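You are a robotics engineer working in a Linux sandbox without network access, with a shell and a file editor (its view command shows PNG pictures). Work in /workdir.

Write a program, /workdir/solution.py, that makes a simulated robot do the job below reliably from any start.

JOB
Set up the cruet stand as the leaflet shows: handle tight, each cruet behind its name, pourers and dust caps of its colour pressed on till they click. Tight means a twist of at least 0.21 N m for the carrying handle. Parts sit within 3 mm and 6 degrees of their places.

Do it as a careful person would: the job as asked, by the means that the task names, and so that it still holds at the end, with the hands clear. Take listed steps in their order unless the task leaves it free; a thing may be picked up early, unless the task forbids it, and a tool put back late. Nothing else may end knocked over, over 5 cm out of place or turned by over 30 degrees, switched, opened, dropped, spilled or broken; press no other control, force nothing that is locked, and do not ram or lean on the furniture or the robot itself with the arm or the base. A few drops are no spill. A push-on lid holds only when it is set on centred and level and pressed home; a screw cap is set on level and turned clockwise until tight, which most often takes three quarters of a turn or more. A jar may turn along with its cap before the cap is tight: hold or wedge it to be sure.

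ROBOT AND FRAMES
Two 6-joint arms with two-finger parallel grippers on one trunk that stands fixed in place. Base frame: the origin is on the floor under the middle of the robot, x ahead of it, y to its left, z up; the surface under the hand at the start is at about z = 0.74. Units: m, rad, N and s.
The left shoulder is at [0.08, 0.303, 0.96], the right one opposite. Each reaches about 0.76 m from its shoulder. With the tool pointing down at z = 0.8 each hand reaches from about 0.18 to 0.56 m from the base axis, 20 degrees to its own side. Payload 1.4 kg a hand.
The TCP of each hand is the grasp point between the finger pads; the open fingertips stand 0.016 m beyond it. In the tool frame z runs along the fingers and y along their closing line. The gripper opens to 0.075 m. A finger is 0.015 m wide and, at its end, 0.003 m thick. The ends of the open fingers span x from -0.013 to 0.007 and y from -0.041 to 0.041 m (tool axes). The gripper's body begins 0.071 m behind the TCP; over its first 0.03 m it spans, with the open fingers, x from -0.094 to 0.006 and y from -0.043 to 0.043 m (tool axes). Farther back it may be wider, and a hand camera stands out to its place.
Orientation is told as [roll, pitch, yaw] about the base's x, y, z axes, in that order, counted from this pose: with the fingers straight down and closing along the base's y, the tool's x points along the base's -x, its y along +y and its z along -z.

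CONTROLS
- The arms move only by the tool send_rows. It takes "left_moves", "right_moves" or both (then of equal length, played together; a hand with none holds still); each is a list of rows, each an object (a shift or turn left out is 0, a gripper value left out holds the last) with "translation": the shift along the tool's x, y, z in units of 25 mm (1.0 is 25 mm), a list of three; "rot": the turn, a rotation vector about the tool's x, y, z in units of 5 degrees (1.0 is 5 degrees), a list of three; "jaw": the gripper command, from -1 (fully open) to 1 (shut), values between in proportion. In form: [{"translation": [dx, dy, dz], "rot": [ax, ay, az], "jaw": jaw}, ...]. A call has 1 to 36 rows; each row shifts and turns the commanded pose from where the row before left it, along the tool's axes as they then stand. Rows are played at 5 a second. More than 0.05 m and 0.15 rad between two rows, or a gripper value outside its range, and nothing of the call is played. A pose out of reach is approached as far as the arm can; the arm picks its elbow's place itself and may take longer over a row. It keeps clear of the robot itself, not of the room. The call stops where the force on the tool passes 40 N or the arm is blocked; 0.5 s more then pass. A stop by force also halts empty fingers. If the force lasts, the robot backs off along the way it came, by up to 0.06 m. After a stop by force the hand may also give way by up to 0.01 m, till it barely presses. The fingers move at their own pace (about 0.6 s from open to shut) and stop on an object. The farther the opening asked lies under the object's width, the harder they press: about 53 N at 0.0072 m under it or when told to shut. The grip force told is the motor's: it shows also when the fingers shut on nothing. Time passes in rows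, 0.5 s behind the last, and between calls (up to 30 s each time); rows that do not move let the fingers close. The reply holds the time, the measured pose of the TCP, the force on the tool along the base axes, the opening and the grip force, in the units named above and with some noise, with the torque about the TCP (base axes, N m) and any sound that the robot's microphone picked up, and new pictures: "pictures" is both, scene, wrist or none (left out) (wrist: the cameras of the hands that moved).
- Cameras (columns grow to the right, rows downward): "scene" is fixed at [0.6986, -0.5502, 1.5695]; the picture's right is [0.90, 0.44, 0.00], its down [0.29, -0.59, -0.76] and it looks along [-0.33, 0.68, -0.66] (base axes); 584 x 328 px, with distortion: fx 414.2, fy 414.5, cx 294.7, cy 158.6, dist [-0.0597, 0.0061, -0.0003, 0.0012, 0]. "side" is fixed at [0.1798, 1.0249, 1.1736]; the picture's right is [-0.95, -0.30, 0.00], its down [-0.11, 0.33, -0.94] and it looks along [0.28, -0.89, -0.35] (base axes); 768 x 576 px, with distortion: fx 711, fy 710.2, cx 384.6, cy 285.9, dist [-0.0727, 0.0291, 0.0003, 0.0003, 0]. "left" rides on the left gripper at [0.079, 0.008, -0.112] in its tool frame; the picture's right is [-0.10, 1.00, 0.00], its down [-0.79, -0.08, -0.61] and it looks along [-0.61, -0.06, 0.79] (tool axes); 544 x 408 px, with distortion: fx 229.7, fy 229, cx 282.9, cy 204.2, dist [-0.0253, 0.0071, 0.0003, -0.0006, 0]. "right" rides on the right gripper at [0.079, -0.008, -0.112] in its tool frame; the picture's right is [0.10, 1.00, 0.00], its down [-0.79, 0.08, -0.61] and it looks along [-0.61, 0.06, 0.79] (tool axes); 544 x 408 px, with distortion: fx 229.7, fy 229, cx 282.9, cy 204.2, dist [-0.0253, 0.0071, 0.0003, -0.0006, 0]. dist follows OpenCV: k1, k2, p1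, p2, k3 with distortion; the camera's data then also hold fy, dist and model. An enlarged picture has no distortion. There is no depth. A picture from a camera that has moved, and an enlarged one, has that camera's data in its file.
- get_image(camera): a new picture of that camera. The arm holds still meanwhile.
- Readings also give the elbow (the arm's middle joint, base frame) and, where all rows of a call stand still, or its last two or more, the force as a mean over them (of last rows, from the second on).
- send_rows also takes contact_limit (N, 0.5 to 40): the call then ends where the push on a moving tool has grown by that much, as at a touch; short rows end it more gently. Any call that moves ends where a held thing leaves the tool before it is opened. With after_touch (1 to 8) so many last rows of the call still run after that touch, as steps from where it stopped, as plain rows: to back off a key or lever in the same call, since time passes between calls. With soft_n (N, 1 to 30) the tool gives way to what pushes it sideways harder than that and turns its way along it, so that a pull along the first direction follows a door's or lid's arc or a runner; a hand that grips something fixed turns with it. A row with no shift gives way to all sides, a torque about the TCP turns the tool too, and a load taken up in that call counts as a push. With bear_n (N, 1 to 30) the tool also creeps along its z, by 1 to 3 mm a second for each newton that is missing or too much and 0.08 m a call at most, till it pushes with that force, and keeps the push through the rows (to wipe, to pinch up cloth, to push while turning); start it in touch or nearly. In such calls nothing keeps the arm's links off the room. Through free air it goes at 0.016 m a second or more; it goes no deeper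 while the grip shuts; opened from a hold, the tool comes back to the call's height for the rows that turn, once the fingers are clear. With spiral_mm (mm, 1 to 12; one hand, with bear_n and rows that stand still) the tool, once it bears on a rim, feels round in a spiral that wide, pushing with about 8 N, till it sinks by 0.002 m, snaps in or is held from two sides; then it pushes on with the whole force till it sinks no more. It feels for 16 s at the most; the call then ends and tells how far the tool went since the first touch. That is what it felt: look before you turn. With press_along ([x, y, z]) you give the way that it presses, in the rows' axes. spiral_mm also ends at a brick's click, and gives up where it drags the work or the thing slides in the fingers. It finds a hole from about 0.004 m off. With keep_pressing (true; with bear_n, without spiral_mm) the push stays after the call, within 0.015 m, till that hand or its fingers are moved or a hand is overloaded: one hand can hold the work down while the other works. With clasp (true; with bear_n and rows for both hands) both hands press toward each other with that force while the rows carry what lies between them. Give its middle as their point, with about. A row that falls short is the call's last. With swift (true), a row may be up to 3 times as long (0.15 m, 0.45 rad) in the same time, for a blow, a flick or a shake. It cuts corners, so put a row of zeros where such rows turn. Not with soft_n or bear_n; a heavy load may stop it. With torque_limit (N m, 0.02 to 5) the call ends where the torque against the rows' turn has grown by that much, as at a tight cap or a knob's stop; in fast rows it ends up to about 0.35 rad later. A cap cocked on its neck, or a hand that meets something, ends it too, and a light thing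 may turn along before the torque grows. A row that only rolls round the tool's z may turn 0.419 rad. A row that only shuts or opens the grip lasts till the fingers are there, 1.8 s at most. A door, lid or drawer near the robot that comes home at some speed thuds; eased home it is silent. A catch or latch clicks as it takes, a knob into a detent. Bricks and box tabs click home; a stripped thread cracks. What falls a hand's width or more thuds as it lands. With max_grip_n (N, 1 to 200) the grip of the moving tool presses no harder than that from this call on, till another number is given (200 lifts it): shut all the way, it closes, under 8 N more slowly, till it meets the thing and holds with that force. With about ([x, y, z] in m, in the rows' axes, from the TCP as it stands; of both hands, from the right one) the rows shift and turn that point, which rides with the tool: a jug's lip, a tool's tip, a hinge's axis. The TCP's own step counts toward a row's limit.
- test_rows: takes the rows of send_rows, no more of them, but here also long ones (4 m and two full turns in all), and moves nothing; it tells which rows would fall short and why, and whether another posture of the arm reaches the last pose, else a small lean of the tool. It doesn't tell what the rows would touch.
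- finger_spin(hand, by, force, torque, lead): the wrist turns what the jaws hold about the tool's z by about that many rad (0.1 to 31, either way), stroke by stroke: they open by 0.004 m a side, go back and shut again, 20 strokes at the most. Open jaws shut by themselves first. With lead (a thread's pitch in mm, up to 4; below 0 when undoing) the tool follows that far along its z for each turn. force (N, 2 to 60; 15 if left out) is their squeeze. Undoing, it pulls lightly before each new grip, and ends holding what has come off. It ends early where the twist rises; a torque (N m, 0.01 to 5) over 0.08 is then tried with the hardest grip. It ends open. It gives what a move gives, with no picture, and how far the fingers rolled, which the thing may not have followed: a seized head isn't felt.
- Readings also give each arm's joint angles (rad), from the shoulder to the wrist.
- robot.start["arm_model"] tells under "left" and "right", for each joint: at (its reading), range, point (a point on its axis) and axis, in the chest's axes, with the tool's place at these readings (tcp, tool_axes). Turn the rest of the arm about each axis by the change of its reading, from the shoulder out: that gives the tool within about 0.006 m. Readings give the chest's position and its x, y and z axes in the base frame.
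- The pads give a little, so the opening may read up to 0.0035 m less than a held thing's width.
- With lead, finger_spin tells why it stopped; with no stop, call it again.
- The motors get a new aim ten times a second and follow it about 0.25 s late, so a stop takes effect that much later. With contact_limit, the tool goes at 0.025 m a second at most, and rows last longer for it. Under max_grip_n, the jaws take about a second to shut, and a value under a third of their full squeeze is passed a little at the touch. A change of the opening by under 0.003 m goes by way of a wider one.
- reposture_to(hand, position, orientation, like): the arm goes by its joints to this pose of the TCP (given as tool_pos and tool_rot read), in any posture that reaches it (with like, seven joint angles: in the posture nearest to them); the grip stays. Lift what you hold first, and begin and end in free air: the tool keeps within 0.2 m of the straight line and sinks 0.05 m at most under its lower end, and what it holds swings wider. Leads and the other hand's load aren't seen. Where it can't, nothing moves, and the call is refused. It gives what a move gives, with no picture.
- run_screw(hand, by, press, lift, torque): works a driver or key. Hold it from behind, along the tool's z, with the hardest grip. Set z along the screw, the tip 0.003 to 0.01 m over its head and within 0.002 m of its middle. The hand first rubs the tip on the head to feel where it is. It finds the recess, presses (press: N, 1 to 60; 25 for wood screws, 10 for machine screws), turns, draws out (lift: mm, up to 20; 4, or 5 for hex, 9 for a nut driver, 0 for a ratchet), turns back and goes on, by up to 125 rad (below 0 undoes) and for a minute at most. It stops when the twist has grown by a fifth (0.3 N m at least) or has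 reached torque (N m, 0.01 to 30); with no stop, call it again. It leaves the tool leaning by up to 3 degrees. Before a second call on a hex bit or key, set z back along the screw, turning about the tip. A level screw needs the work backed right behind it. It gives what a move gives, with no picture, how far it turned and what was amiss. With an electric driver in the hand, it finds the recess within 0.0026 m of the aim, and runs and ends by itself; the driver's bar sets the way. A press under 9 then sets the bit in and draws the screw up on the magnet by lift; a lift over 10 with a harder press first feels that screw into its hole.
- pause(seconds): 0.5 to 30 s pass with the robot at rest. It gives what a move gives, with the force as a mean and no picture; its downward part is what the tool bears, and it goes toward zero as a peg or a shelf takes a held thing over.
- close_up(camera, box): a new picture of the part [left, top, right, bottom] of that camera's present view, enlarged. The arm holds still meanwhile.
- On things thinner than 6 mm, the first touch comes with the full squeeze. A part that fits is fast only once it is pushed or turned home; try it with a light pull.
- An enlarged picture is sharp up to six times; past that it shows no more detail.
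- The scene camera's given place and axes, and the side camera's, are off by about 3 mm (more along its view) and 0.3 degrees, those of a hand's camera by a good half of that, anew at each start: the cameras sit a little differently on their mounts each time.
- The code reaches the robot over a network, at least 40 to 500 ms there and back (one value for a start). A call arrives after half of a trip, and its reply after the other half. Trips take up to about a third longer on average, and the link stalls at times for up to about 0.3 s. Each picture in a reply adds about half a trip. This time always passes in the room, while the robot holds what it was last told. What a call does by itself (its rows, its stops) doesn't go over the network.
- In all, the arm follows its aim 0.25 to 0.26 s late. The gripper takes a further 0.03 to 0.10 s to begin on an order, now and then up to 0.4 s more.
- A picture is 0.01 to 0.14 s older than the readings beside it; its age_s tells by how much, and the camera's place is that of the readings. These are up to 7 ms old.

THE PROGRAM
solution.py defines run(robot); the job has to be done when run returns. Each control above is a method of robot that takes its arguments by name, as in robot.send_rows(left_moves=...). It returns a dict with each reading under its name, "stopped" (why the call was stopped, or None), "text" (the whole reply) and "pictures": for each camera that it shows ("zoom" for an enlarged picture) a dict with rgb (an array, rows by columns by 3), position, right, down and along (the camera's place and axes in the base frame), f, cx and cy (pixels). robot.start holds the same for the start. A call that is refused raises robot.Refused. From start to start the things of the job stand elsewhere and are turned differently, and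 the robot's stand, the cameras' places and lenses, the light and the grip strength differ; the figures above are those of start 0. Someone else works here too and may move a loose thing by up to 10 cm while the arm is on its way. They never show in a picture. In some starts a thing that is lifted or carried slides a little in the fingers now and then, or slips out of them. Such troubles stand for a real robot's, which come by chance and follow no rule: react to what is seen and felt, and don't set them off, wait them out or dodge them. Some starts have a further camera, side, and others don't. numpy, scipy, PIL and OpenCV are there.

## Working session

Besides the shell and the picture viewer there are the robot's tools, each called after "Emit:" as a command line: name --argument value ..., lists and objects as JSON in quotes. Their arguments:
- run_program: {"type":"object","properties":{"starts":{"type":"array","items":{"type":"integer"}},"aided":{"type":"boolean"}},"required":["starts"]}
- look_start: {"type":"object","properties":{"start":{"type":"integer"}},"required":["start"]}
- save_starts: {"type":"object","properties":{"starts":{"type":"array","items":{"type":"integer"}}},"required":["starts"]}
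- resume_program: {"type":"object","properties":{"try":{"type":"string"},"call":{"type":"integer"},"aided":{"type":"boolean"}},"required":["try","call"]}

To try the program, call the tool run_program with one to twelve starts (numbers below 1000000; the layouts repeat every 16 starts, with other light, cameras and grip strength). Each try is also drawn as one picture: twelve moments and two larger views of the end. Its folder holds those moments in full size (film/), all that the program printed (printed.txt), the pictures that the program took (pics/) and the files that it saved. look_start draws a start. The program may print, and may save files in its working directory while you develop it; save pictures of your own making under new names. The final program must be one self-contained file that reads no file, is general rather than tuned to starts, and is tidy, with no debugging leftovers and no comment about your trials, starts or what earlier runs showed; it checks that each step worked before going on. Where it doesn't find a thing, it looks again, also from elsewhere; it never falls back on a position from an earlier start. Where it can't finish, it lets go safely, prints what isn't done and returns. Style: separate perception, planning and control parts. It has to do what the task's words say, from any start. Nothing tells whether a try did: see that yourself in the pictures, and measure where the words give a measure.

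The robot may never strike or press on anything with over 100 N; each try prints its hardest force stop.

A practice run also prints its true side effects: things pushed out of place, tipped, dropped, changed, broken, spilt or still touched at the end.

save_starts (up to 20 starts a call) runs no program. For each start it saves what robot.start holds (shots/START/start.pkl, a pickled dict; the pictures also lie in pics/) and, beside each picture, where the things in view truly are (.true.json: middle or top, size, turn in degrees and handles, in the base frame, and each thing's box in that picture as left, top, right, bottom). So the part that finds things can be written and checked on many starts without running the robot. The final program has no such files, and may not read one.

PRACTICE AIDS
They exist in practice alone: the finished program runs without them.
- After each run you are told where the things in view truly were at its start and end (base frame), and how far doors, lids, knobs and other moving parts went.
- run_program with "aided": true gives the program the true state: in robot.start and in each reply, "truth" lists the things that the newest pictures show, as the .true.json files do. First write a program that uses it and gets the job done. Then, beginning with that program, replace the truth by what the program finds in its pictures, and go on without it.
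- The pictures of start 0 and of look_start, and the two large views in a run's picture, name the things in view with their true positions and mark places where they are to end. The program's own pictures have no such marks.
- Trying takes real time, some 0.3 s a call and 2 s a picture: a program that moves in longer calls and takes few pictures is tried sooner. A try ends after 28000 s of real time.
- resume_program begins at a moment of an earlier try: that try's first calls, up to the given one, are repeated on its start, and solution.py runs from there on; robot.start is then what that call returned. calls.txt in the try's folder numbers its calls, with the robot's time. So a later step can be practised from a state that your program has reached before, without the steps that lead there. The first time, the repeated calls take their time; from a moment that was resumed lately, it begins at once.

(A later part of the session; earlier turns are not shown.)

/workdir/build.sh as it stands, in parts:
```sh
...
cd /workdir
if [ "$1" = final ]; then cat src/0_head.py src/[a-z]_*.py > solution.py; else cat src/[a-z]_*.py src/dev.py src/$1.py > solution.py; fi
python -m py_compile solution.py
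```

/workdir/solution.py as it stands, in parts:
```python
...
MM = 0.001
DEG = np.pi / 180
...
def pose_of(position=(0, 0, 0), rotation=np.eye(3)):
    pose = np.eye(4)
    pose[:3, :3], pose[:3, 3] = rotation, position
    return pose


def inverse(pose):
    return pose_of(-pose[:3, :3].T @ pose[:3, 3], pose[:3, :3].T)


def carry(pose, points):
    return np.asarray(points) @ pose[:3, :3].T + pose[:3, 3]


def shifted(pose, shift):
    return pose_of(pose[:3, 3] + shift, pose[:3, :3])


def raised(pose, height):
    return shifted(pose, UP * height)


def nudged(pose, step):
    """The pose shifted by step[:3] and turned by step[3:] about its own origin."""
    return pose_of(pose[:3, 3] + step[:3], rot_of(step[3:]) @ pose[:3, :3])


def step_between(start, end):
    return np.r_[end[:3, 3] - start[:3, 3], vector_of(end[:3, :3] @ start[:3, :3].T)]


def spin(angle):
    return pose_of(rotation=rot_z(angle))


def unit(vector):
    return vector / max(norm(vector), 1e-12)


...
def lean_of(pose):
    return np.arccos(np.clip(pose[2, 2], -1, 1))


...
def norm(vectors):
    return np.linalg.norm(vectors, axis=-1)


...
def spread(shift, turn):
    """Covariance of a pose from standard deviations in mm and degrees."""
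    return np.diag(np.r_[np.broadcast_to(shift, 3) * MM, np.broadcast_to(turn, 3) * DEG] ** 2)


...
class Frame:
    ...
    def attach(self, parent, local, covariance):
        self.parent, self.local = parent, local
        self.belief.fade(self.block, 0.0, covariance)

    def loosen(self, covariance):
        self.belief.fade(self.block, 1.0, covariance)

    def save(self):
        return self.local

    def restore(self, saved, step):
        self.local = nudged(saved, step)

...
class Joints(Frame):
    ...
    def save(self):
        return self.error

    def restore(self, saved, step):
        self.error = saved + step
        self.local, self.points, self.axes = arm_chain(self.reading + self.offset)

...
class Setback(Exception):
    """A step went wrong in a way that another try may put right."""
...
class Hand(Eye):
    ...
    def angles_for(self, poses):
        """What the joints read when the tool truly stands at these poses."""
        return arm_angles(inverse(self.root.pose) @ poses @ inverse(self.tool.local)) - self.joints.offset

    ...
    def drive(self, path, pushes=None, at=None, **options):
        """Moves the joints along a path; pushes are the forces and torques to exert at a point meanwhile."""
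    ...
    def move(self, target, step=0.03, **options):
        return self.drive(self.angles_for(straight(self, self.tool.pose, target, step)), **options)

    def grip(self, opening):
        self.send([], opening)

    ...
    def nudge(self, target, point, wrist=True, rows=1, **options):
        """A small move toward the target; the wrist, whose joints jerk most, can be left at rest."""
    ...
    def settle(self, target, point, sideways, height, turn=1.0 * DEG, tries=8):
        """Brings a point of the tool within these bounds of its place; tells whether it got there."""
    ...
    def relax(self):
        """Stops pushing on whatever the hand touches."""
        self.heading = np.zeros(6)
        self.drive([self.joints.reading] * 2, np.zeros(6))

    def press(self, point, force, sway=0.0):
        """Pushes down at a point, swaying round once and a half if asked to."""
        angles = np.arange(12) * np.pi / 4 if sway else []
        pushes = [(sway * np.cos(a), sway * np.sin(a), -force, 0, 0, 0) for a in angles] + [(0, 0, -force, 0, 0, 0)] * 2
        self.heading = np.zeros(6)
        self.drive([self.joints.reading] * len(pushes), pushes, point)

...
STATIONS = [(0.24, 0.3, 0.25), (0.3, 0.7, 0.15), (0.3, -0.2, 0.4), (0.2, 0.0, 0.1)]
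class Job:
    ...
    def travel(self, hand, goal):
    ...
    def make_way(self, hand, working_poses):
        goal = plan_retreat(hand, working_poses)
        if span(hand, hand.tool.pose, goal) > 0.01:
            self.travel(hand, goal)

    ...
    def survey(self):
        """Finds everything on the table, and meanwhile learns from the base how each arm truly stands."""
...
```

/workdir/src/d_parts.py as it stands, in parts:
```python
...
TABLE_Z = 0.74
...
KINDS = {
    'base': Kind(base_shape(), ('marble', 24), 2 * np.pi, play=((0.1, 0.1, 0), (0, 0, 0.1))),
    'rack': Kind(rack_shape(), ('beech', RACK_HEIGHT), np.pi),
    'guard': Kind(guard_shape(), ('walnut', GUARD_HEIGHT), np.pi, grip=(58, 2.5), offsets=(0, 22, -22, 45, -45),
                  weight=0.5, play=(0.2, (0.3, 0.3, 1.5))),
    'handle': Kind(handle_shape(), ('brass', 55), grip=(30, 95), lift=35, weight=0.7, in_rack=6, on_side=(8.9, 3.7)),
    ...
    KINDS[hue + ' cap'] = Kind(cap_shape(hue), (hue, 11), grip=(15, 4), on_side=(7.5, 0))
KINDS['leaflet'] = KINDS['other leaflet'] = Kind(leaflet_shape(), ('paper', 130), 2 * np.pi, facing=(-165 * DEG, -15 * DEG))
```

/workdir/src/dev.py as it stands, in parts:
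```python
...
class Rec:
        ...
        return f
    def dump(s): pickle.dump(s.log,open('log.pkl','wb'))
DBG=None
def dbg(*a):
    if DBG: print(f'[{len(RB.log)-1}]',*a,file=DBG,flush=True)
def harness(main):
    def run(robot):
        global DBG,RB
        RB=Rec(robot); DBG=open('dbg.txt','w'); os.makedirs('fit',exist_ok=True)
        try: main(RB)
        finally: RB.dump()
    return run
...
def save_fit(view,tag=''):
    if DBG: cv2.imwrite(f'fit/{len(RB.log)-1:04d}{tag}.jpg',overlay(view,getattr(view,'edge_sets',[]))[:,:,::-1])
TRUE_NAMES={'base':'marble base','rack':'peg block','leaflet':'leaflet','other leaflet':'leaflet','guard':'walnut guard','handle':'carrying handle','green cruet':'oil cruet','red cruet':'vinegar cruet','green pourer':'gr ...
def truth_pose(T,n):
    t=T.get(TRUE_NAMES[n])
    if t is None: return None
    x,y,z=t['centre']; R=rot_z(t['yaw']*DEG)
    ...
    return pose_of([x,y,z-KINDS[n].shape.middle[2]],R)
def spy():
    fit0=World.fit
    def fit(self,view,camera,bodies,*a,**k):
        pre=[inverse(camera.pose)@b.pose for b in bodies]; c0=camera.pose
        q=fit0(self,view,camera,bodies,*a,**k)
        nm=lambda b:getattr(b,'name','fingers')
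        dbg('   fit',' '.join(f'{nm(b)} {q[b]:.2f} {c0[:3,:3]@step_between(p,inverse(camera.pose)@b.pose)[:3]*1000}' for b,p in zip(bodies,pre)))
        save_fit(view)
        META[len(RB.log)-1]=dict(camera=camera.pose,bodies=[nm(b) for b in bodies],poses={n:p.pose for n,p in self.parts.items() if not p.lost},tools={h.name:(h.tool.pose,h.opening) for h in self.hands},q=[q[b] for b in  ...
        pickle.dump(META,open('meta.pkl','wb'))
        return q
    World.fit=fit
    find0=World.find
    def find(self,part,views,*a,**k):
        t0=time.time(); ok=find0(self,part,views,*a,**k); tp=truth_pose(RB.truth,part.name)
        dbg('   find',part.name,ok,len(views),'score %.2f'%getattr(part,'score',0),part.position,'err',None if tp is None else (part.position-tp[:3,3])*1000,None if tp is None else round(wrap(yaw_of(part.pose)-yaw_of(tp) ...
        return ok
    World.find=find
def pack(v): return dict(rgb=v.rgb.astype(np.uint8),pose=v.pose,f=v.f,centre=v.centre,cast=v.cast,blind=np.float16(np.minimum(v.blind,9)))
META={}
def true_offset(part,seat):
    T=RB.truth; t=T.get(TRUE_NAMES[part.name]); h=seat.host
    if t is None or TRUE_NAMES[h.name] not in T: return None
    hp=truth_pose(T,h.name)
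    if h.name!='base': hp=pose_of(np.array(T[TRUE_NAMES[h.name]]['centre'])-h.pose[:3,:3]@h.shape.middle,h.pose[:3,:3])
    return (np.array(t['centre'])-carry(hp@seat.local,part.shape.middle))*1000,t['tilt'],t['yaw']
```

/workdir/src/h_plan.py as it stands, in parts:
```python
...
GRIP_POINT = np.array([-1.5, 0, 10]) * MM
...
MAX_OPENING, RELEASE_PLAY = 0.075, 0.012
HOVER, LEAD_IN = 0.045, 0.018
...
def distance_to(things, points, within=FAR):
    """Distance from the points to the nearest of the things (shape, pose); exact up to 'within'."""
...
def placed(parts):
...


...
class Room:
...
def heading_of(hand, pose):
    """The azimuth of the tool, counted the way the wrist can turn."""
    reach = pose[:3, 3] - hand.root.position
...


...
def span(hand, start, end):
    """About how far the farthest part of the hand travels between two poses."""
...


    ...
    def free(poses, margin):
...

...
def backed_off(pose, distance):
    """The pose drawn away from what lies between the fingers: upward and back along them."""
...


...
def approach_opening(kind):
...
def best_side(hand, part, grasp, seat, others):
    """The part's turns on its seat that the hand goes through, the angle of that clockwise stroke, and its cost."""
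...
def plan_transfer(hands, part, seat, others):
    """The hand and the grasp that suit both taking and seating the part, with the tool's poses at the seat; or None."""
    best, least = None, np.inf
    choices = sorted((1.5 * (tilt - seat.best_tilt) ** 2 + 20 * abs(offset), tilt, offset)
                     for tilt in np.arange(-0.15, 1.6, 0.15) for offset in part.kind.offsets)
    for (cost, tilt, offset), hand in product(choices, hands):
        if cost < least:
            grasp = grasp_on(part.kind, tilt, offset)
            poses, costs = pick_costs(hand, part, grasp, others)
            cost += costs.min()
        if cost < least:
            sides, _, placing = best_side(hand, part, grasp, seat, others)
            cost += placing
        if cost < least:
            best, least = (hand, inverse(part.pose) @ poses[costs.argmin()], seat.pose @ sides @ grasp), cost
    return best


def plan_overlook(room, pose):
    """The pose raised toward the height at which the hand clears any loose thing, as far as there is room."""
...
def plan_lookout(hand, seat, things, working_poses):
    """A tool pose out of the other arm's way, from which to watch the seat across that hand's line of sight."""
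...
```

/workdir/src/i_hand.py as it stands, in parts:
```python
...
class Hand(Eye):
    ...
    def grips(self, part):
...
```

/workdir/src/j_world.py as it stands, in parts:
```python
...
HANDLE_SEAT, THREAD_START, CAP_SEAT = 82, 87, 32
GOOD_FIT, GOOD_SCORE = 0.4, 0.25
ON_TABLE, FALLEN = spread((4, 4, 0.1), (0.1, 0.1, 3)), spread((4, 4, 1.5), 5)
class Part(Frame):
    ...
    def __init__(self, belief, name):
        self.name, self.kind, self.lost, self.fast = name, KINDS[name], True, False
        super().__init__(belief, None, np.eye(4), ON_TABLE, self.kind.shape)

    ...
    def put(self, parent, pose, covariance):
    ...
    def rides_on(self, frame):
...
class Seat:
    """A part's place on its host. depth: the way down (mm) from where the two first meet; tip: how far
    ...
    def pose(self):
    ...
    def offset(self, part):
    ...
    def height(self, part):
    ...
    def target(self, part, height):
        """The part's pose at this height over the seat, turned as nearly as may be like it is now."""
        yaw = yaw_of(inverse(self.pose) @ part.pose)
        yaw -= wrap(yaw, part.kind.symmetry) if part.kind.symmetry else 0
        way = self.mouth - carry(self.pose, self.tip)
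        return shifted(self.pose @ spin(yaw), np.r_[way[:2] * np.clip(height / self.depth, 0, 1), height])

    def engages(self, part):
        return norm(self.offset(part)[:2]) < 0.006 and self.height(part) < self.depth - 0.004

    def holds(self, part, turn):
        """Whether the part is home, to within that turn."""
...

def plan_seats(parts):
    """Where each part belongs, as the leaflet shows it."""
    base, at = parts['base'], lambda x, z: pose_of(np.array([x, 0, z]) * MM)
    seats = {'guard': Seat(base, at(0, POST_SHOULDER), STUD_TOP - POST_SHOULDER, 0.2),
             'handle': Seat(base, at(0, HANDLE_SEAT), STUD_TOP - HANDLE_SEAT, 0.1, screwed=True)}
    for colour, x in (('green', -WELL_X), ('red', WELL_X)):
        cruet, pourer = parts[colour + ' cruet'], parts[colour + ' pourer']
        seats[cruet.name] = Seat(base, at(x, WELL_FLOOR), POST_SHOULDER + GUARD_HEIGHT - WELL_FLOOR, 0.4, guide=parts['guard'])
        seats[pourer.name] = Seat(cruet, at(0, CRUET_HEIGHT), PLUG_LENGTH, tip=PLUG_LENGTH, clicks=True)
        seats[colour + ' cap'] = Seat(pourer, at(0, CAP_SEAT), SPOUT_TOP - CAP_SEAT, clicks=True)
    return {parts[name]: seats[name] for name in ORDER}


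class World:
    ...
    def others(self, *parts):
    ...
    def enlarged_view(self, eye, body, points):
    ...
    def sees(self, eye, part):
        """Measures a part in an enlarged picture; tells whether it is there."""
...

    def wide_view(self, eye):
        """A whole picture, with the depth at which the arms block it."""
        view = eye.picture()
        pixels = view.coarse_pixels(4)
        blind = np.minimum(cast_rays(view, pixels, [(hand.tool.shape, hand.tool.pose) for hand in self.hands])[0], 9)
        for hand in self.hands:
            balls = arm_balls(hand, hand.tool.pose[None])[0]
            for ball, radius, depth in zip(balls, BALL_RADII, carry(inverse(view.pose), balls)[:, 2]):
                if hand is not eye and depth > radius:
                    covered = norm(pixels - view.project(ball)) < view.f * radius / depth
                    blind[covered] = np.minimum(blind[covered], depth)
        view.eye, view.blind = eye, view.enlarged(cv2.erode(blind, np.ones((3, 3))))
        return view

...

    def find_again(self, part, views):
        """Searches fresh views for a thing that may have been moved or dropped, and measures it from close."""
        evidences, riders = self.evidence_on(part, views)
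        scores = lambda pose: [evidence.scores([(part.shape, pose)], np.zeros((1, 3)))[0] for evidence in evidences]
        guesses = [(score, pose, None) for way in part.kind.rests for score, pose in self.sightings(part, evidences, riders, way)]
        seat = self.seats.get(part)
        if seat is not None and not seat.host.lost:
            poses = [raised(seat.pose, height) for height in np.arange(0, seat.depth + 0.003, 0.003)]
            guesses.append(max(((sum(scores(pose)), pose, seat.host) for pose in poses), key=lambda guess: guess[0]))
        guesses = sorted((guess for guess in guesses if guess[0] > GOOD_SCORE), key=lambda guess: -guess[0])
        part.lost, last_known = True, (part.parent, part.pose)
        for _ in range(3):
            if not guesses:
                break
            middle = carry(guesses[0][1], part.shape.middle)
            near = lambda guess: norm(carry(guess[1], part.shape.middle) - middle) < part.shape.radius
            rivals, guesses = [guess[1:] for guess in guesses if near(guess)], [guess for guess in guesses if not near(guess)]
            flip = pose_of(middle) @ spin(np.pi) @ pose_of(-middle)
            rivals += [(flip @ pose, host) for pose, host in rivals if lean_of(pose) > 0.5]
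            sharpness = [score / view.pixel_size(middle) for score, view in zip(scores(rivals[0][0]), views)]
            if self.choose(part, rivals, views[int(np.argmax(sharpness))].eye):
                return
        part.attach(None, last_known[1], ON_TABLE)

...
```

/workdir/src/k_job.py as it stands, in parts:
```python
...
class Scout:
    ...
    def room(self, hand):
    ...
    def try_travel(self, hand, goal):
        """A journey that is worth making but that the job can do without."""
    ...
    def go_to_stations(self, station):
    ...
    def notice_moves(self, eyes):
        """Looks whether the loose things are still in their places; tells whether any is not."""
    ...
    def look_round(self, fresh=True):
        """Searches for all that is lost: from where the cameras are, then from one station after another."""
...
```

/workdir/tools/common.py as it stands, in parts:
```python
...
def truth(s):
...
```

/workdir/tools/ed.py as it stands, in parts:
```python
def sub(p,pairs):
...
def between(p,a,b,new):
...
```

```bash
cd /workdir && cat > src/l_job.py <<'E'


# ======================================================================================
# The job: taking each part and seating it
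# ======================================================================================

TRIES, MAX_STROKES = 8, 40
SEATED_TWIST, TIGHT_TWIST = 0.25, 0.42
NO_PUSH = np.zeros(6)


def turned_about(axis, angle, pose):
    return pose_of(axis) @ spin(angle) @ pose_of(-axis) @ pose


class Job(Scout):
    def __init__(self, world):
        super().__init__(world)
        self.worker = None

    def tool_for(self, part, seat, height):
        return seat.target(part, height) @ inverse(part.local)

    def pick(self, part, hand, grasp, onward):
        """Takes a part; onward holds the tool's poses that are to follow."""
        world, kind = self.world, part.kind
        self.make_way(hand.other, [part.pose @ grasp, *onward])
        hand.grip(approach_opening(kind))
        self.travel(hand, plan_overlook(self.room(hand), backed_off(part.pose @ grasp, HOVER)))
        if self.notice_moves([hand]):
            raise Setback('something has been moved')
        self.worker = hand
        self.travel(hand, backed_off(part.pose @ grasp, HOVER))
        for distance in (0.015, 0.0):
            part.loosen(spread((2, 2, 0.1), (0.1, 0.1, 1)) if lean_of(part.pose) < 0.5 else spread((2, 2, 0.5), 2))
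            if not world.sees(hand, part):
                part.lost = True
                raise Setback('the %s is not where it was' % part.name)
            hand.move(backed_off(part.pose @ grasp, distance + 0.002), 0.01)
            hand.settle(backed_off(part.pose @ grasp, distance), GRIP_POINT, 1.5 * MM, 1.5 * MM, 1.5 * DEG, tries=3)
        part.origin, seated = part.pose, world.seats[part].engages(part)
        unsquared = step_between(inverse(grasp), inverse(hand.tool.pose) @ part.pose)
        self.close_on(hand, part)
        part.attach(hand.tool, nudged(inverse(grasp), unsquared * (1, 0, 1, 0, 1, 0)), spread((1.5, 0.7, 1.5), (1, 2.5, 1)))
        hand.load = part
        if not seated:
            hand.move(raised(hand.tool.pose, kind.lift), 0.005)
        if not world.track([hand], [part], part.skin)[part]:
            raise Setback('the %s does not show in the hand' % part.name)

    def close_on(self, hand, part):
        hand.grip(0)
        if not hand.grips(part):
            raise Setback('the fingers did not close on the %s' % part.name)

    def watch(self, eyes, part, seat):
        """Measures a part against its seat."""
        world = self.world
        stand = [thing for thing in (world.base, world.parts['guard']) if thing is world.base or thing.rides_on(world.base)]
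        points = np.vstack([part.skin, seat.mouth + 0.016 * np.array(list(product((-1, 1), repeat=3)))])
        seen = world.track(eyes, list(dict.fromkeys([part, seat.host, *stand])), points)
        if not seen[part] and part.parent is seat.host:
            part.lost = True
        if not seen[part] or len(eyes) > 1 and not seen[seat.host]:
            raise Setback('the %s or its seat does not show where it should' % part.name)

    def bring_over(self, hand, part, seat):
        """Holds the part over its seat, with the other hand's camera watching from the side."""
        for _ in range(3):
            held = part.local
            sides, _, cost = best_side(hand, part, inverse(held), seat, self.world.others(part))
            if not np.isfinite(cost):
                raise Setback('there is no room to seat the %s' % part.name)
            at_seat = seat.pose @ sides @ inverse(held)
            self.make_way(hand.other, at_seat)
            self.travel(hand, raised(at_seat[0], seat.depth + LEAD_IN))
            self.try_travel(hand.other, plan_lookout(hand.other, seat, self.world.others(), at_seat))
            self.watch([hand, hand.other], part, seat)
            if span(hand, at_seat[0], seat.pose @ sides[0] @ inverse(part.local)) < 0.015:
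                return

    def enter(self, hand, part, seat):
        """Gets the part's lower end into or onto its seat."""
        for _ in range(4):
            hand.settle(self.tool_for(part, seat, seat.depth + 0.007), carry(part.local, seat.tip), 1.5 * MM, 2.5 * MM, tries=2)
            self.watch([hand, hand.other], part, seat)
            tip = carry(part.local, seat.tip)
            hand.settle(self.tool_for(part, seat, seat.depth + 0.003), tip, 0.7 * MM, 1.5 * MM, 1.3 * DEG)
            hand.nudge(self.tool_for(part, seat, seat.depth - 0.006), tip, wrist=False, rows=3, pushes=NO_PUSH)
            for sway in (0, 1.5, 2.5):
                if seat.height(part) > seat.depth - 0.004:
                    hand.press(carry(hand.tool.pose, tip), 3, sway)
            if seat.engages(part):
                return
            hand.move(raised(hand.tool.pose, seat.depth + 0.007 - seat.height(part)), 0.005)
        raise Setback('the %s does not go in' % part.name)

    def confirm_entry(self, hand, part, seat):
        self.watch([hand], part, seat)
        if not seat.engages(part):
            hand.move(raised(hand.tool.pose, max(seat.depth + 0.007 - seat.height(part), 0)), 0.005)
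            raise Setback('the %s is not on its seat' % part.name)

    def bed(self, hand, part, seat):
        """Lowers the part and sways it down to the bottom."""
        for force, sway in ((4, 0), (5, 2), (7, 3), (9, 3.5)):
            hand.move(self.tool_for(part, seat, 0), 0.004, pushes=NO_PUSH)
            hand.press(part.position, force, sway)
            if seat.height(part) < 0.002 or force == 9:
                self.confirm_entry(hand, part, seat)
                if seat.height(part) < 0.002:
                    break

    def click(self, hand, part, seat):
        hand.move(self.tool_for(part, seat, 0), 0.004, pushes=NO_PUSH)
        for force, sway in ((8, 0), (13, 0), (18, 2), (24, 3)):
            if 'snap' not in hand.sounds:
                hand.press(part.position, force, sway)
        if 'snap' in hand.sounds:
            part.fast = True
        else:
            self.confirm_entry(hand, part, seat)

    def screw(self, hand, part, seat):
        """Runs the handle down its thread, stroke by stroke, and tightens it."""
        start_height = (THREAD_START - HANDLE_SEAT) * MM
        hand.move(self.tool_for(part, seat, min(start_height, seat.height(part))), 0.004, pushes=NO_PUSH)
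        hand.press(part.position, 4)
        self.confirm_entry(hand, part, seat)
        grasp = inverse(part.local)
        sides, stroke, _ = best_side(hand, part, grasp, seat, self.world.others(part))
        facing, hand.load = (seat.pose @ sides[0])[:3, :3], None
        part.put(seat.host, raised(seat.pose, min(start_height, seat.height(part))), spread((0.3, 0.3, 1), 0.5))
        start = lambda: pose_of(part.position, facing) @ grasp
        for count in range(MAX_STROKES):
            if abs(heading_of(hand, start()) - heading_of(hand, hand.tool.pose)) > 12 * DEG:
                self.swing_back(hand, part, start())
                part.loosen(spread((0, 0, 0.4), 0))
                seat.host.loosen(spread((1, 1, 0), (0, 0, 1)))
                if count % 2:
                    self.watch([hand], part, seat)
                hand.settle(start(), GRIP_POINT, 1.2 * MM, 1.5 * MM, 1.5 * DEG, tries=3)
                self.close_on(hand, part)
            if self.turn(hand, part, max(stroke, 40 * DEG), 4, torque_limit=SEATED_TWIST) and self.tighten(hand, part):
                seat.host.loosen(spread((3, 3, 0), (0, 0, 5)))
                part.loosen(spread((0, 0, 1), 0))
                part.fast = True
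                return
        raise Setback('the handle does not come tight')

    def swing_back(self, hand, part, start):
        hand.relax()
        hand.grip(part.kind.width + RELEASE_PLAY)
        back = heading_of(hand, hand.tool.pose) - heading_of(hand, start)
        angles = np.linspace(back, 0, int(abs(back) / 0.11) + 2)[1:]
        hand.drive(hand.angles_for(np.array([turned_about(part.position, angle, start) for angle in angles])))

    def turn(self, hand, part, angle, force, **limit):
        """Turns the gripped handle clockwise while pressing on it; tells whether the twist stopped that."""
        angles = np.linspace(0, -angle, int(angle / (5 * DEG)) + 2)[1:]
        path = hand.angles_for(np.array([turned_about(part.position, angle, hand.tool.pose) for angle in angles]))
        try:
            hand.drive(path, (0, 0, -force, 0, 0, 0), part.position, **limit)
        except Setback as stop:
            if 'torque' not in str(stop):
                raise
            return True
        return False

    def tighten(self, hand, part):
        """Turns on in small steps until the twist shows that the handle is tight, or that it still runs free."""
        for step in range(7):
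            self.turn(hand, part, 4.9 * DEG, 8)
            twist = hand.twist(part.position)
            if twist > TIGHT_TWIST or step >= 2 and twist < 0.17:
                break
        return twist > (TIGHT_TWIST if step < 6 else 0.33)

    def let_go(self, hand, part, host):
        hand.relax()
        if hand.load is part:
            part.put(host, part.pose, spread(1, 1.5))
        hand.load = self.worker = None
        hand.grip(min(part.kind.width + RELEASE_PLAY, MAX_OPENING))
        hand.move(backed_off(hand.tool.pose, HOVER), 0.008)

    def insert(self, hand, part, seat):
        hand.sounds = ''
        if not seat.engages(part):
            self.bring_over(hand, part, seat)
            self.enter(hand, part, seat)
        (self.screw if seat.screwed else self.click if seat.clicks else self.bed)(hand, part, seat)
        self.let_go(hand, part, seat.host)
        self.watch([hand, hand.other], part, seat)

    def set_down(self, hand, part, pose):
        """Puts the held part down in a free place."""
        place = spare_seat(self.world.base, part, pose)
        sides, _, _ = best_side(hand, part, inverse(part.local), place, self.world.others(part))
        goal = pose @ sides[0] @ inverse(part.local)
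        self.make_way(hand.other, [goal])
        self.travel(hand, raised(goal, part.kind.lift))
        hand.settle(raised(goal, part.kind.lift), GRIP_POINT, MM, 2 * MM)
        hand.move(goal, 0.004, pushes=NO_PUSH)
        hand.press(hand.tool.position, 2)
        self.let_go(hand, part, None)
        part.lost = True

    def take(self, part, seat):
        """Picks a part up for its seat; if it lies awkwardly for that, it is first put down better."""
        world = self.world
        plan = plan_transfer(world.hands, part, seat, world.others(part))
        if plan is not None:
            return self.pick(part, *plan)
        detour = plan_detour(world.hands, part, seat, world.base, world.others(part))
        if detour is None:
            raise Setback('the %s cannot be reached' % part.name)
        self.pick(part, *detour[1])
        self.set_down(self.worker, part, detour[0])
        raise Setback('the %s has been put down anew' % part.name)

    def recover(self, part, put_back):
        """Frees the hand that was at work, unless it still holds its part and is to try again."""
        hand = self.worker
        if hand is not None and hand.load is not None:
            hand.relax()
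            if not hand.grips(part):
                part.attach(None, part.pose, FALLEN)
                part.lost, hand.load = True, None
            elif put_back and self.world.seats[part].engages(part):
                self.let_go(hand, part, self.world.seats[part].host)
            elif put_back:
                self.set_down(hand, part, part.origin)
        if self.worker is not None and hand.load is None:
            self.let_go(hand, part, None)

    def mount(self, part):
        """Brings a part home, whatever state it is in."""
        world, seat, failures = self.world, self.world.seats[part], 0
        for tried in range(TRIES + 1):
            if seat.holds(part, (2.5 if tried in (1, 2) else 5.5) * DEG):
                return
            try:
                if failures:
                    self.recover(part, put_back=failures % 3 == 0)
                if failures or part.lost:
                    self.look_round()
                if tried == TRIES or part.lost or seat.host.lost:
                    break
                if not seat.holds(part, 2.5 * DEG):
                    if self.worker is None:
                        self.take(part, seat)
                    self.insert(self.worker, part, seat)
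            except Setback as setback:
                print('%s: %s' % (part.name, setback))
                failures += 1
        self.recover(part, put_back=True)

    def inspect(self):
        """Draws both hands back and measures the whole stand; gives the parts that are not home."""
        world = self.world
        self.go_to_stations(STATIONS[0])
        mounted = [part for part in world.others() if part.rides_on(world.base)]
        if mounted:
            points = np.vstack([part.skin for part in (world.base, *mounted)])
            for part, seen in world.track(world.eyes, [world.base, *mounted], points).items():
                part.lost = seen is False
        return [part for part, seat in world.seats.items() if not seat.holds(part, 5.5 * DEG)]

    def assemble(self):
        for part in self.world.seats:
            self.mount(part)
            if not self.world.seats[part].holds(part, 5.5 * DEG):
                return
E
cat > src/m_run.py <<'E'


def run(robot):
    job = Job(World(robot))
    try:
        job.survey()
        for _ in range(2):
            job.assemble()
            if not job.inspect():
                break
    except Setback as setback:
        print('Stopped: %s.' % setback)
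    undone = [part.name for part, seat in job.world.seats.items() if not seat.holds(part, 5.5 * DEG)]
    print('Not done: %s.' % ', '.join(undone) if undone else 'The cruet stand is set up.')
E
python - <<'E'
import sys; sys.path.insert(0,'tools')
from ed import *
sub('src/j_world.py',[("    def wide_view(self, eye):",'''    def track(self, eyes, bodies, points):
        """Measures bodies that may have shifted, in each eye's enlarged picture of the points.

        Tells for each whether it fits in any picture; None if it shows in none."""
        seen = dict.fromkeys(bodies)
        for body in bodies:
            body.loosen(spread(0.5, 0.6) if body.parent in [hand.tool for hand in self.hands] else spread(*body.kind.play))
        for eye in eyes:
            view, before = self.enlarged_view(eye, bodies[0], points), self.belief.save()
            found = self.fit(view, eye.camera, bodies)
            strays = [body for body in found if found[body] < GOOD_FIT and not seen[body]]
            if strays:
                after = self.belief.save()
                self.belief.restore(before)
                for body in strays:
                    body.loosen(spread((5, 5, 0), (0, 0, 4)) if body.parent is None else spread(4, 6))
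                again = self.fit(view, eye.camera, bodies)
                if sum(again.values()) > sum(found.values()) + 0.15 and any(again.get(body, 0) >= GOOD_FIT for body in strays):
                    found = again
                else:
                    self.belief.restore(after)
            seen.update({body: bool(seen[body]) or quality >= GOOD_FIT for body, quality in found.items()})
        return seen

    def wide_view(self, eye):'''),
("def plan_seats(parts):",'''def spare_seat(base, part, pose):
    """A place on the table or in the rack at which to put a part down."""
    return Seat(base, inverse(base.pose) @ pose, 0)


def plan_seats(parts):'''),
("    def engages(self, part):\n        return norm(self.offset(part)[:2]) < 0.006 and","    def engages(self, part):\n        return norm(self.offset(part)[:2]) < 0.006 and -0.008 <"),
("np.clip(height / self.depth, 0, 1)","np.clip(height / max(self.depth, MM), 0, 1)"),
("self.name, self.kind, self.lost, self.fast = name, KINDS[name], True, False","self.name, self.kind, self.lost, self.fast, self.origin = name, KINDS[name], True, False, None"),
("    def find_again(self, part, views):","    def find_again(self, part, views):"),
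("def plan_seats(parts):",'''def plan_detour(hands, part, seat, base, others):
    """A pose on the table from which the part can go to its seat, and the transfer that takes it there; or None."""
    parent, local, now = part.parent, part.local, part.pose
    middle = carry(now, part.shape.middle)
    inward = unit((np.array([0.36, 0, 0]) - middle) * (1, 1, 0))
    for shift, angle in product((0, 0.06, 0.12, 0.2, 0.3), np.array([0, 60, -60, 120, -120]) * DEG):
        spot = shifted(pose_of(middle) @ spin(angle) @ pose_of(-middle) @ now, shift * inward)
        spot[2, 3] += TABLE_Z - carry(spot, part.shape.skin)[:, 2].min()
        steady = lean_of(spot) > 0.5 or 'standing' in part.kind.rests
        if steady and distance_to(placed(others), carry(spot, part.shape.skin)).min() > 0.02:
            part.parent, part.local = None, spot
            onward = plan_transfer(hands, part, seat, others)
            part.parent, part.local = parent, local
            transfer = onward and plan_transfer(hands, part, spare_seat(base, part, spot), others)
            if transfer:
                return spot, transfer
    return None


def plan_seats(parts):''')])
sub('src/h_plan.py',[("np.arange(-0.15, 1.6, 0.15)","np.arange(-1.05, 1.6, 0.15)")])
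sub('src/d_parts.py',[("KINDS['leaflet'] = KINDS['other leaflet']","KINDS['leaflet'] = KINDS['other leaflet']")])
between('src/dev.py',"def spy():",None,'''def spy():
    fit0=World.fit
    nm=lambda b:getattr(b,'name','fingers')
    def fit(self,view,camera,bodies,*a,**k):
        pre=[inverse(camera.pose)@b.pose for b in bodies]; c0=camera.pose
        q=fit0(self,view,camera,bodies,*a,**k)
        eye=[e.name for e in self.eyes if e.camera is camera][0]
        dbg('   fit',eye,' '.join(f'{nm(b)} {q.get(b,-1):.2f} {np.round(c0[:3,:3]@step_between(p,inverse(camera.pose)@b.pose)[:3]*1000,1)}' for b,p in zip(bodies,pre)))
        save_fit(view)
        META[len(RB.log)-1]=dict(camera=camera.pose,bodies=[nm(b) for b in bodies],poses={n:p.pose for n,p in self.parts.items() if not p.lost},tools={h.name:(h.tool.pose,h.opening) for h in self.hands},q=[q.get(b,-1) for b in bodies])
        return q
    World.fit=fit
    def wrap_(cls,name,before=None,after=None):
        f0=getattr(cls,name)
        def f(self,*a,**k):
            if before: dbg(name,before(self,*a,**k))
            r=f0(self,*a,**k)
            if after: dbg(name+' ->',after(self,r,*a,**k))
            return r
        setattr(cls,name,f)
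    def where(part):
        tp=truth_pose(RB.truth,part.name)
        return f"{part.name} {'LOST' if part.lost else ''} {np.round(part.position,3)} lean {lean_of(part.pose)/DEG:.0f}"+('' if tp is None else f" err {np.round((carry(part.pose,part.shape.middle)-carry(tp,part.shape.middle))*1000,1)}")
    def state(part,seat): return f"{part.name} off {np.round(seat.offset(part)*1000,1)} turn {np.round(step_between(part.pose,seat.target(part,0))[3:]/DEG,1)} fast {part.fast} TRUE {true_offset(part,seat)}"
    wrap_(World,'find',after=lambda s,r,p,v:where(p))
    wrap_(World,'find_again',after=lambda s,r,p,v:where(p))
    wrap_(World,'choose',before=lambda s,p,riv,e:f"{p.name} {e.name} {[(np.round(x[:3,3],3).tolist(),round(lean_of(x)/DEG)) for x,_ in riv]}")
    wrap_(Scout,'notice_moves',after=lambda s,r,e:[p.name for p in s.world.parts.values() if p.lost])
    wrap_(Job,'mount',before=lambda s,p:'===== '+p.name,after=lambda s,r,p:RB.dump() or '')
    wrap_(Job,'pick',before=lambda s,p,h,g,o:f"{p.name} {h.name} tilt {np.pi-lean_of(g):.2f}",after=lambda s,r,p,h,g,o:f"w {h.opening}")
    for n in ('bring_over','enter','bed','click','screw','insert','confirm_entry'): wrap_(Job,n,after=lambda s,r,h,p,seat:state(p,seat)+' '+h.sounds)
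    wrap_(Hand,'press',after=lambda s,r,pt,f,sway=0:f"{f} {sway} F {s.reply[s.name+'_force']} {s.sounds} "+(state(s.load,WORLD.seats[s.load]) if s.load else ''))
    wrap_(Job,'turn',after=lambda s,r,h,p,a,f,**k:f"{a/DEG:.0f} stop {r} twist {h.twist(p.position):.2f} F {h.reply[h.name+'_force']} h {WORLD.seats[p].height(p)*1000:.1f} "+str([(t['centre'],t['yaw']) for t in (RB.truth.get(n) for n in ('carrying handle','marble base')) if t]))
    wrap_(Job,'recover',before=lambda s,p,put_back:put_back)
    wrap_(Job,'set_down',before=lambda s,h,p,pose:pose[:3,3])
    wrap_(Job,'inspect',after=lambda s,r:[p.name for p in r])
    init0=World.__init__
    def init(self,robot):
        global WORLD; WORLD=self; init0(self,robot)
    World.__init__=init
    i0=Setback.__init__
    def si(self,*a): i0(self,*a); dbg('SETBACK',*a)
    Setback.__init__=si
META={}
def true_offset(part,seat):
    T=RB.truth; t=T.get(TRUE_NAMES[part.name]); h=seat.host
    if t is None or TRUE_NAMES[h.name] not in T: return None
    hp=truth_pose(T,h.name)
    if h.name!='base': hp=pose_of(np.array(T[TRUE_NAMES[h.name]]['centre'])-h.pose[:3,:3]@h.shape.middle,h.pose[:3,:3])
    return np.round((np.array(t['centre'])-carry(hp@seat.local,part.shape.middle))*1000,1).tolist(),t['tilt'],t['yaw']
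''')
sub('src/dev.py',[("    def dump(s): pickle.dump(s.log,open('log.pkl','wb'))","    def dump(s): pickle.dump(s.log,open('log.pkl','wb')); pickle.dump(META,open('meta.pkl','wb'))")])
E
cat > src/full.py <<'E'
final_run=run
def main(rb):
    spy(); final_run(rb)
run=harness(main)
E
rm src/exp4.py; ./build.sh full; python -m pyflakes solution.py 2>&1 | head; du -sh runs; df -h /workdir | tail -1
```

```text
python3.13: No module named pyflakes
991M	runs
/dev/vda        252G  2.5G   79G   4% /
```

```bash
cd /workdir && wc -l src/*.py && cat build.sh && cat src/a_geometry.py src/b_arm.py
```

```text
    95 src/a_geometry.py
    60 src/b_arm.py
   181 src/c_shapes.py
   158 src/d_parts.py
    92 src/dev.py
   162 src/e_view.py
    62 src/exp5.py
     6 src/exp6.py
   219 src/f_belief.py
     4 src/full.py
   114 src/g_search.py
   315 src/h_plan.py
   172 src/i_hand.py
   249 src/j_world.py
   107 src/k_job.py
   274 src/l_job.py
    14 src/m_run.py
  2284 total
#!/bin/bash
# build.sh EXP : development build ; build.sh final : the clean program
cd /workdir
if [ "$1" = final ]; then cat src/0_head.py src/[a-z]_*.py > solution.py; else cat src/[a-z]_*.py src/dev.py src/$1.py > solution.py; fi
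python -m py_compile solution.py
from functools import lru_cache
from itertools import product

import cv2
import numpy as np
from scipy.ndimage import distance_transform_edt
from scipy.sparse.csgraph import dijkstra
from scipy.spatial import ConvexHull
from scipy.spatial.transform import Rotation

MM = 0.001
DEG = np.pi / 180
UP = np.array([0.0, 0.0, 1.0])


# ======================================================================================
# Geometry: poses are 4 x 4 matrices in the robot's base frame
# ======================================================================================

def rot_x(a):
    c, s = np.cos(a), np.sin(a)
    return np.array([[1, 0, 0], [0, c, -s], [0, s, c]])


def rot_y(a):
    c, s = np.cos(a), np.sin(a)
    return np.array([[c, 0, s], [0, 1, 0], [-s, 0, c]])


def rot_z(a):
    c, s = np.cos(a), np.sin(a)
    return np.array([[c, -s, 0], [s, c, 0], [0, 0, 1]])


def rot_of(vector):
    return cv2.Rodrigues(np.array(vector, float))[0]


def vector_of(rotation):
    return Rotation.from_matrix(rotation).as_rotvec()


def pose_of(position=(0, 0, 0), rotation=np.eye(3)):
    pose = np.eye(4)
    pose[:3, :3], pose[:3, 3] = rotation, position
    return pose


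def inverse(pose):
    return pose_of(-pose[:3, :3].T @ pose[:3, 3], pose[:3, :3].T)


def carry(pose, points):
    return np.asarray(points) @ pose[:3, :3].T + pose[:3, 3]


def shifted(pose, shift):
    return pose_of(pose[:3, 3] + shift, pose[:3, :3])


def raised(pose, height):
    return shifted(pose, UP * height)


def nudged(pose, step):
    """The pose shifted by step[:3] and turned by step[3:] about its own origin."""
    return pose_of(pose[:3, 3] + step[:3], rot_of(step[3:]) @ pose[:3, :3])


def step_between(start, end):
    return np.r_[end[:3, 3] - start[:3, 3], vector_of(end[:3, :3] @ start[:3, :3].T)]


def spin(angle):
    return pose_of(rotation=rot_z(angle))


def unit(vector):
    return vector / max(norm(vector), 1e-12)


def yaw_of(pose):
    return np.arctan2(pose[1, 0], pose[0, 0])


def lean_of(pose):
    return np.arccos(np.clip(pose[2, 2], -1, 1))


def wrap(angle, period=2 * np.pi):
    return (angle + period / 2) % period - period / 2


def norm(vectors):
    return np.linalg.norm(vectors, axis=-1)


# ======================================================================================
# Arm kinematics, in the frame of the arm's root; both arms share these angles:
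# azimuth, shoulder, elbow, wrist pitch, wrist yaw, roll
# ======================================================================================

TOOL_DOWN = np.diag([-1.0, 1.0, -1.0])
SHOULDER_OUT, UPPER_ARM, FOREARM, WRIST_DROP = 0.02, 0.264, np.array([0.245, 0, 0.06]), 0.074
WRIST_TO_TCP = np.array([0.044, 0, 0.1663])
JOINT_LOW = np.array([-1.9, -1.0, 0.45, -1.536, -1.45, -2.059])
JOINT_HIGH = np.array([1.9, 2.0, 2.8, 1.536, 1.45, 2.059])


def tool_rotation(azimuth, tilt):
    """Fingers tilted from straight down toward the azimuth, closing level and across it."""
    return rot_z(azimuth) @ rot_y(-tilt) @ TOOL_DOWN


def arm_chain(q):
    """The tool's pose, and a point on and the direction of each joint's axis."""
    plane = rot_z(q[0])
    shoulder = plane[:, 0] * SHOULDER_OUT
    elbow = shoulder + plane @ rot_y(q[1])[:, 2] * UPPER_ARM
    forearm_end = elbow + plane @ rot_y(q[1] + q[2] - np.pi / 2) @ FOREARM
    link = plane @ rot_y(q[1] + q[2] + q[3] - np.pi)
    wrist = forearm_end - link[:, 2] * WRIST_DROP
    rotation = link @ rot_x(q[4]) @ rot_z(q[5]) @ TOOL_DOWN
    points = np.array([np.zeros(3), shoulder, elbow, forearm_end, wrist, wrist])
    axes = np.array([UP, plane[:, 1], plane[:, 1], plane[:, 1], link[:, 0], -rotation[:, 2]])
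    return pose_of(wrist + rotation @ WRIST_TO_TCP, rotation), points, axes


def arm_jacobian(q, point):
    """Velocity of a point that rides with the tool, and the tool's turn, for each joint (6 x 6)."""
    _, points, axes = arm_chain(q)
    return np.c_[np.cross(axes, point - points), axes].T


def arm_angles(poses):
    """Joint angles (elbow up) for tool poses; out of reach, the elbow's falls below its range."""
    x, y, z = np.moveaxis(poses[..., :3, 3] - poses[..., :3, :3] @ WRIST_TO_TCP, -1, 0)
    azimuth = np.arctan2(y, x)
    c, s = np.cos(azimuth)[..., None], np.sin(azimuth)[..., None]
    row_x, row_y, row_z = np.moveaxis(poses[..., :3, :3] @ TOOL_DOWN, -2, 0)
    ahead, aside = c * row_x + s * row_y, c * row_y - s * row_x
    pitch = np.arctan2(ahead[..., 2], row_z[..., 2])
    out = np.hypot(x, y) - SHOULDER_OUT + WRIST_DROP * np.sin(pitch)
    up = z + WRIST_DROP * np.cos(pitch)
    forearm = norm(FOREARM)
    cosine = (out ** 2 + up ** 2 - UPPER_ARM ** 2 - forearm ** 2) / (2 * UPPER_ARM * forearm)
    bend = np.arccos(np.clip(cosine, -1, 1))
    shoulder = np.arctan2(out, up) - np.arctan2(forearm * np.sin(bend), UPPER_ARM + forearm * np.cos(bend))
    elbow = bend + np.arctan2(FOREARM[2], FOREARM[0])
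    return np.stack([azimuth, shoulder, elbow, pitch + np.pi - shoulder - elbow,
                     -np.arcsin(np.clip(aside[..., 2], -1, 1)), np.arctan2(aside[..., 0], aside[..., 1])], axis=-1)


def joint_margin(q):
    return np.minimum(q - JOINT_LOW, JOINT_HIGH - q).min(axis=-1)
```

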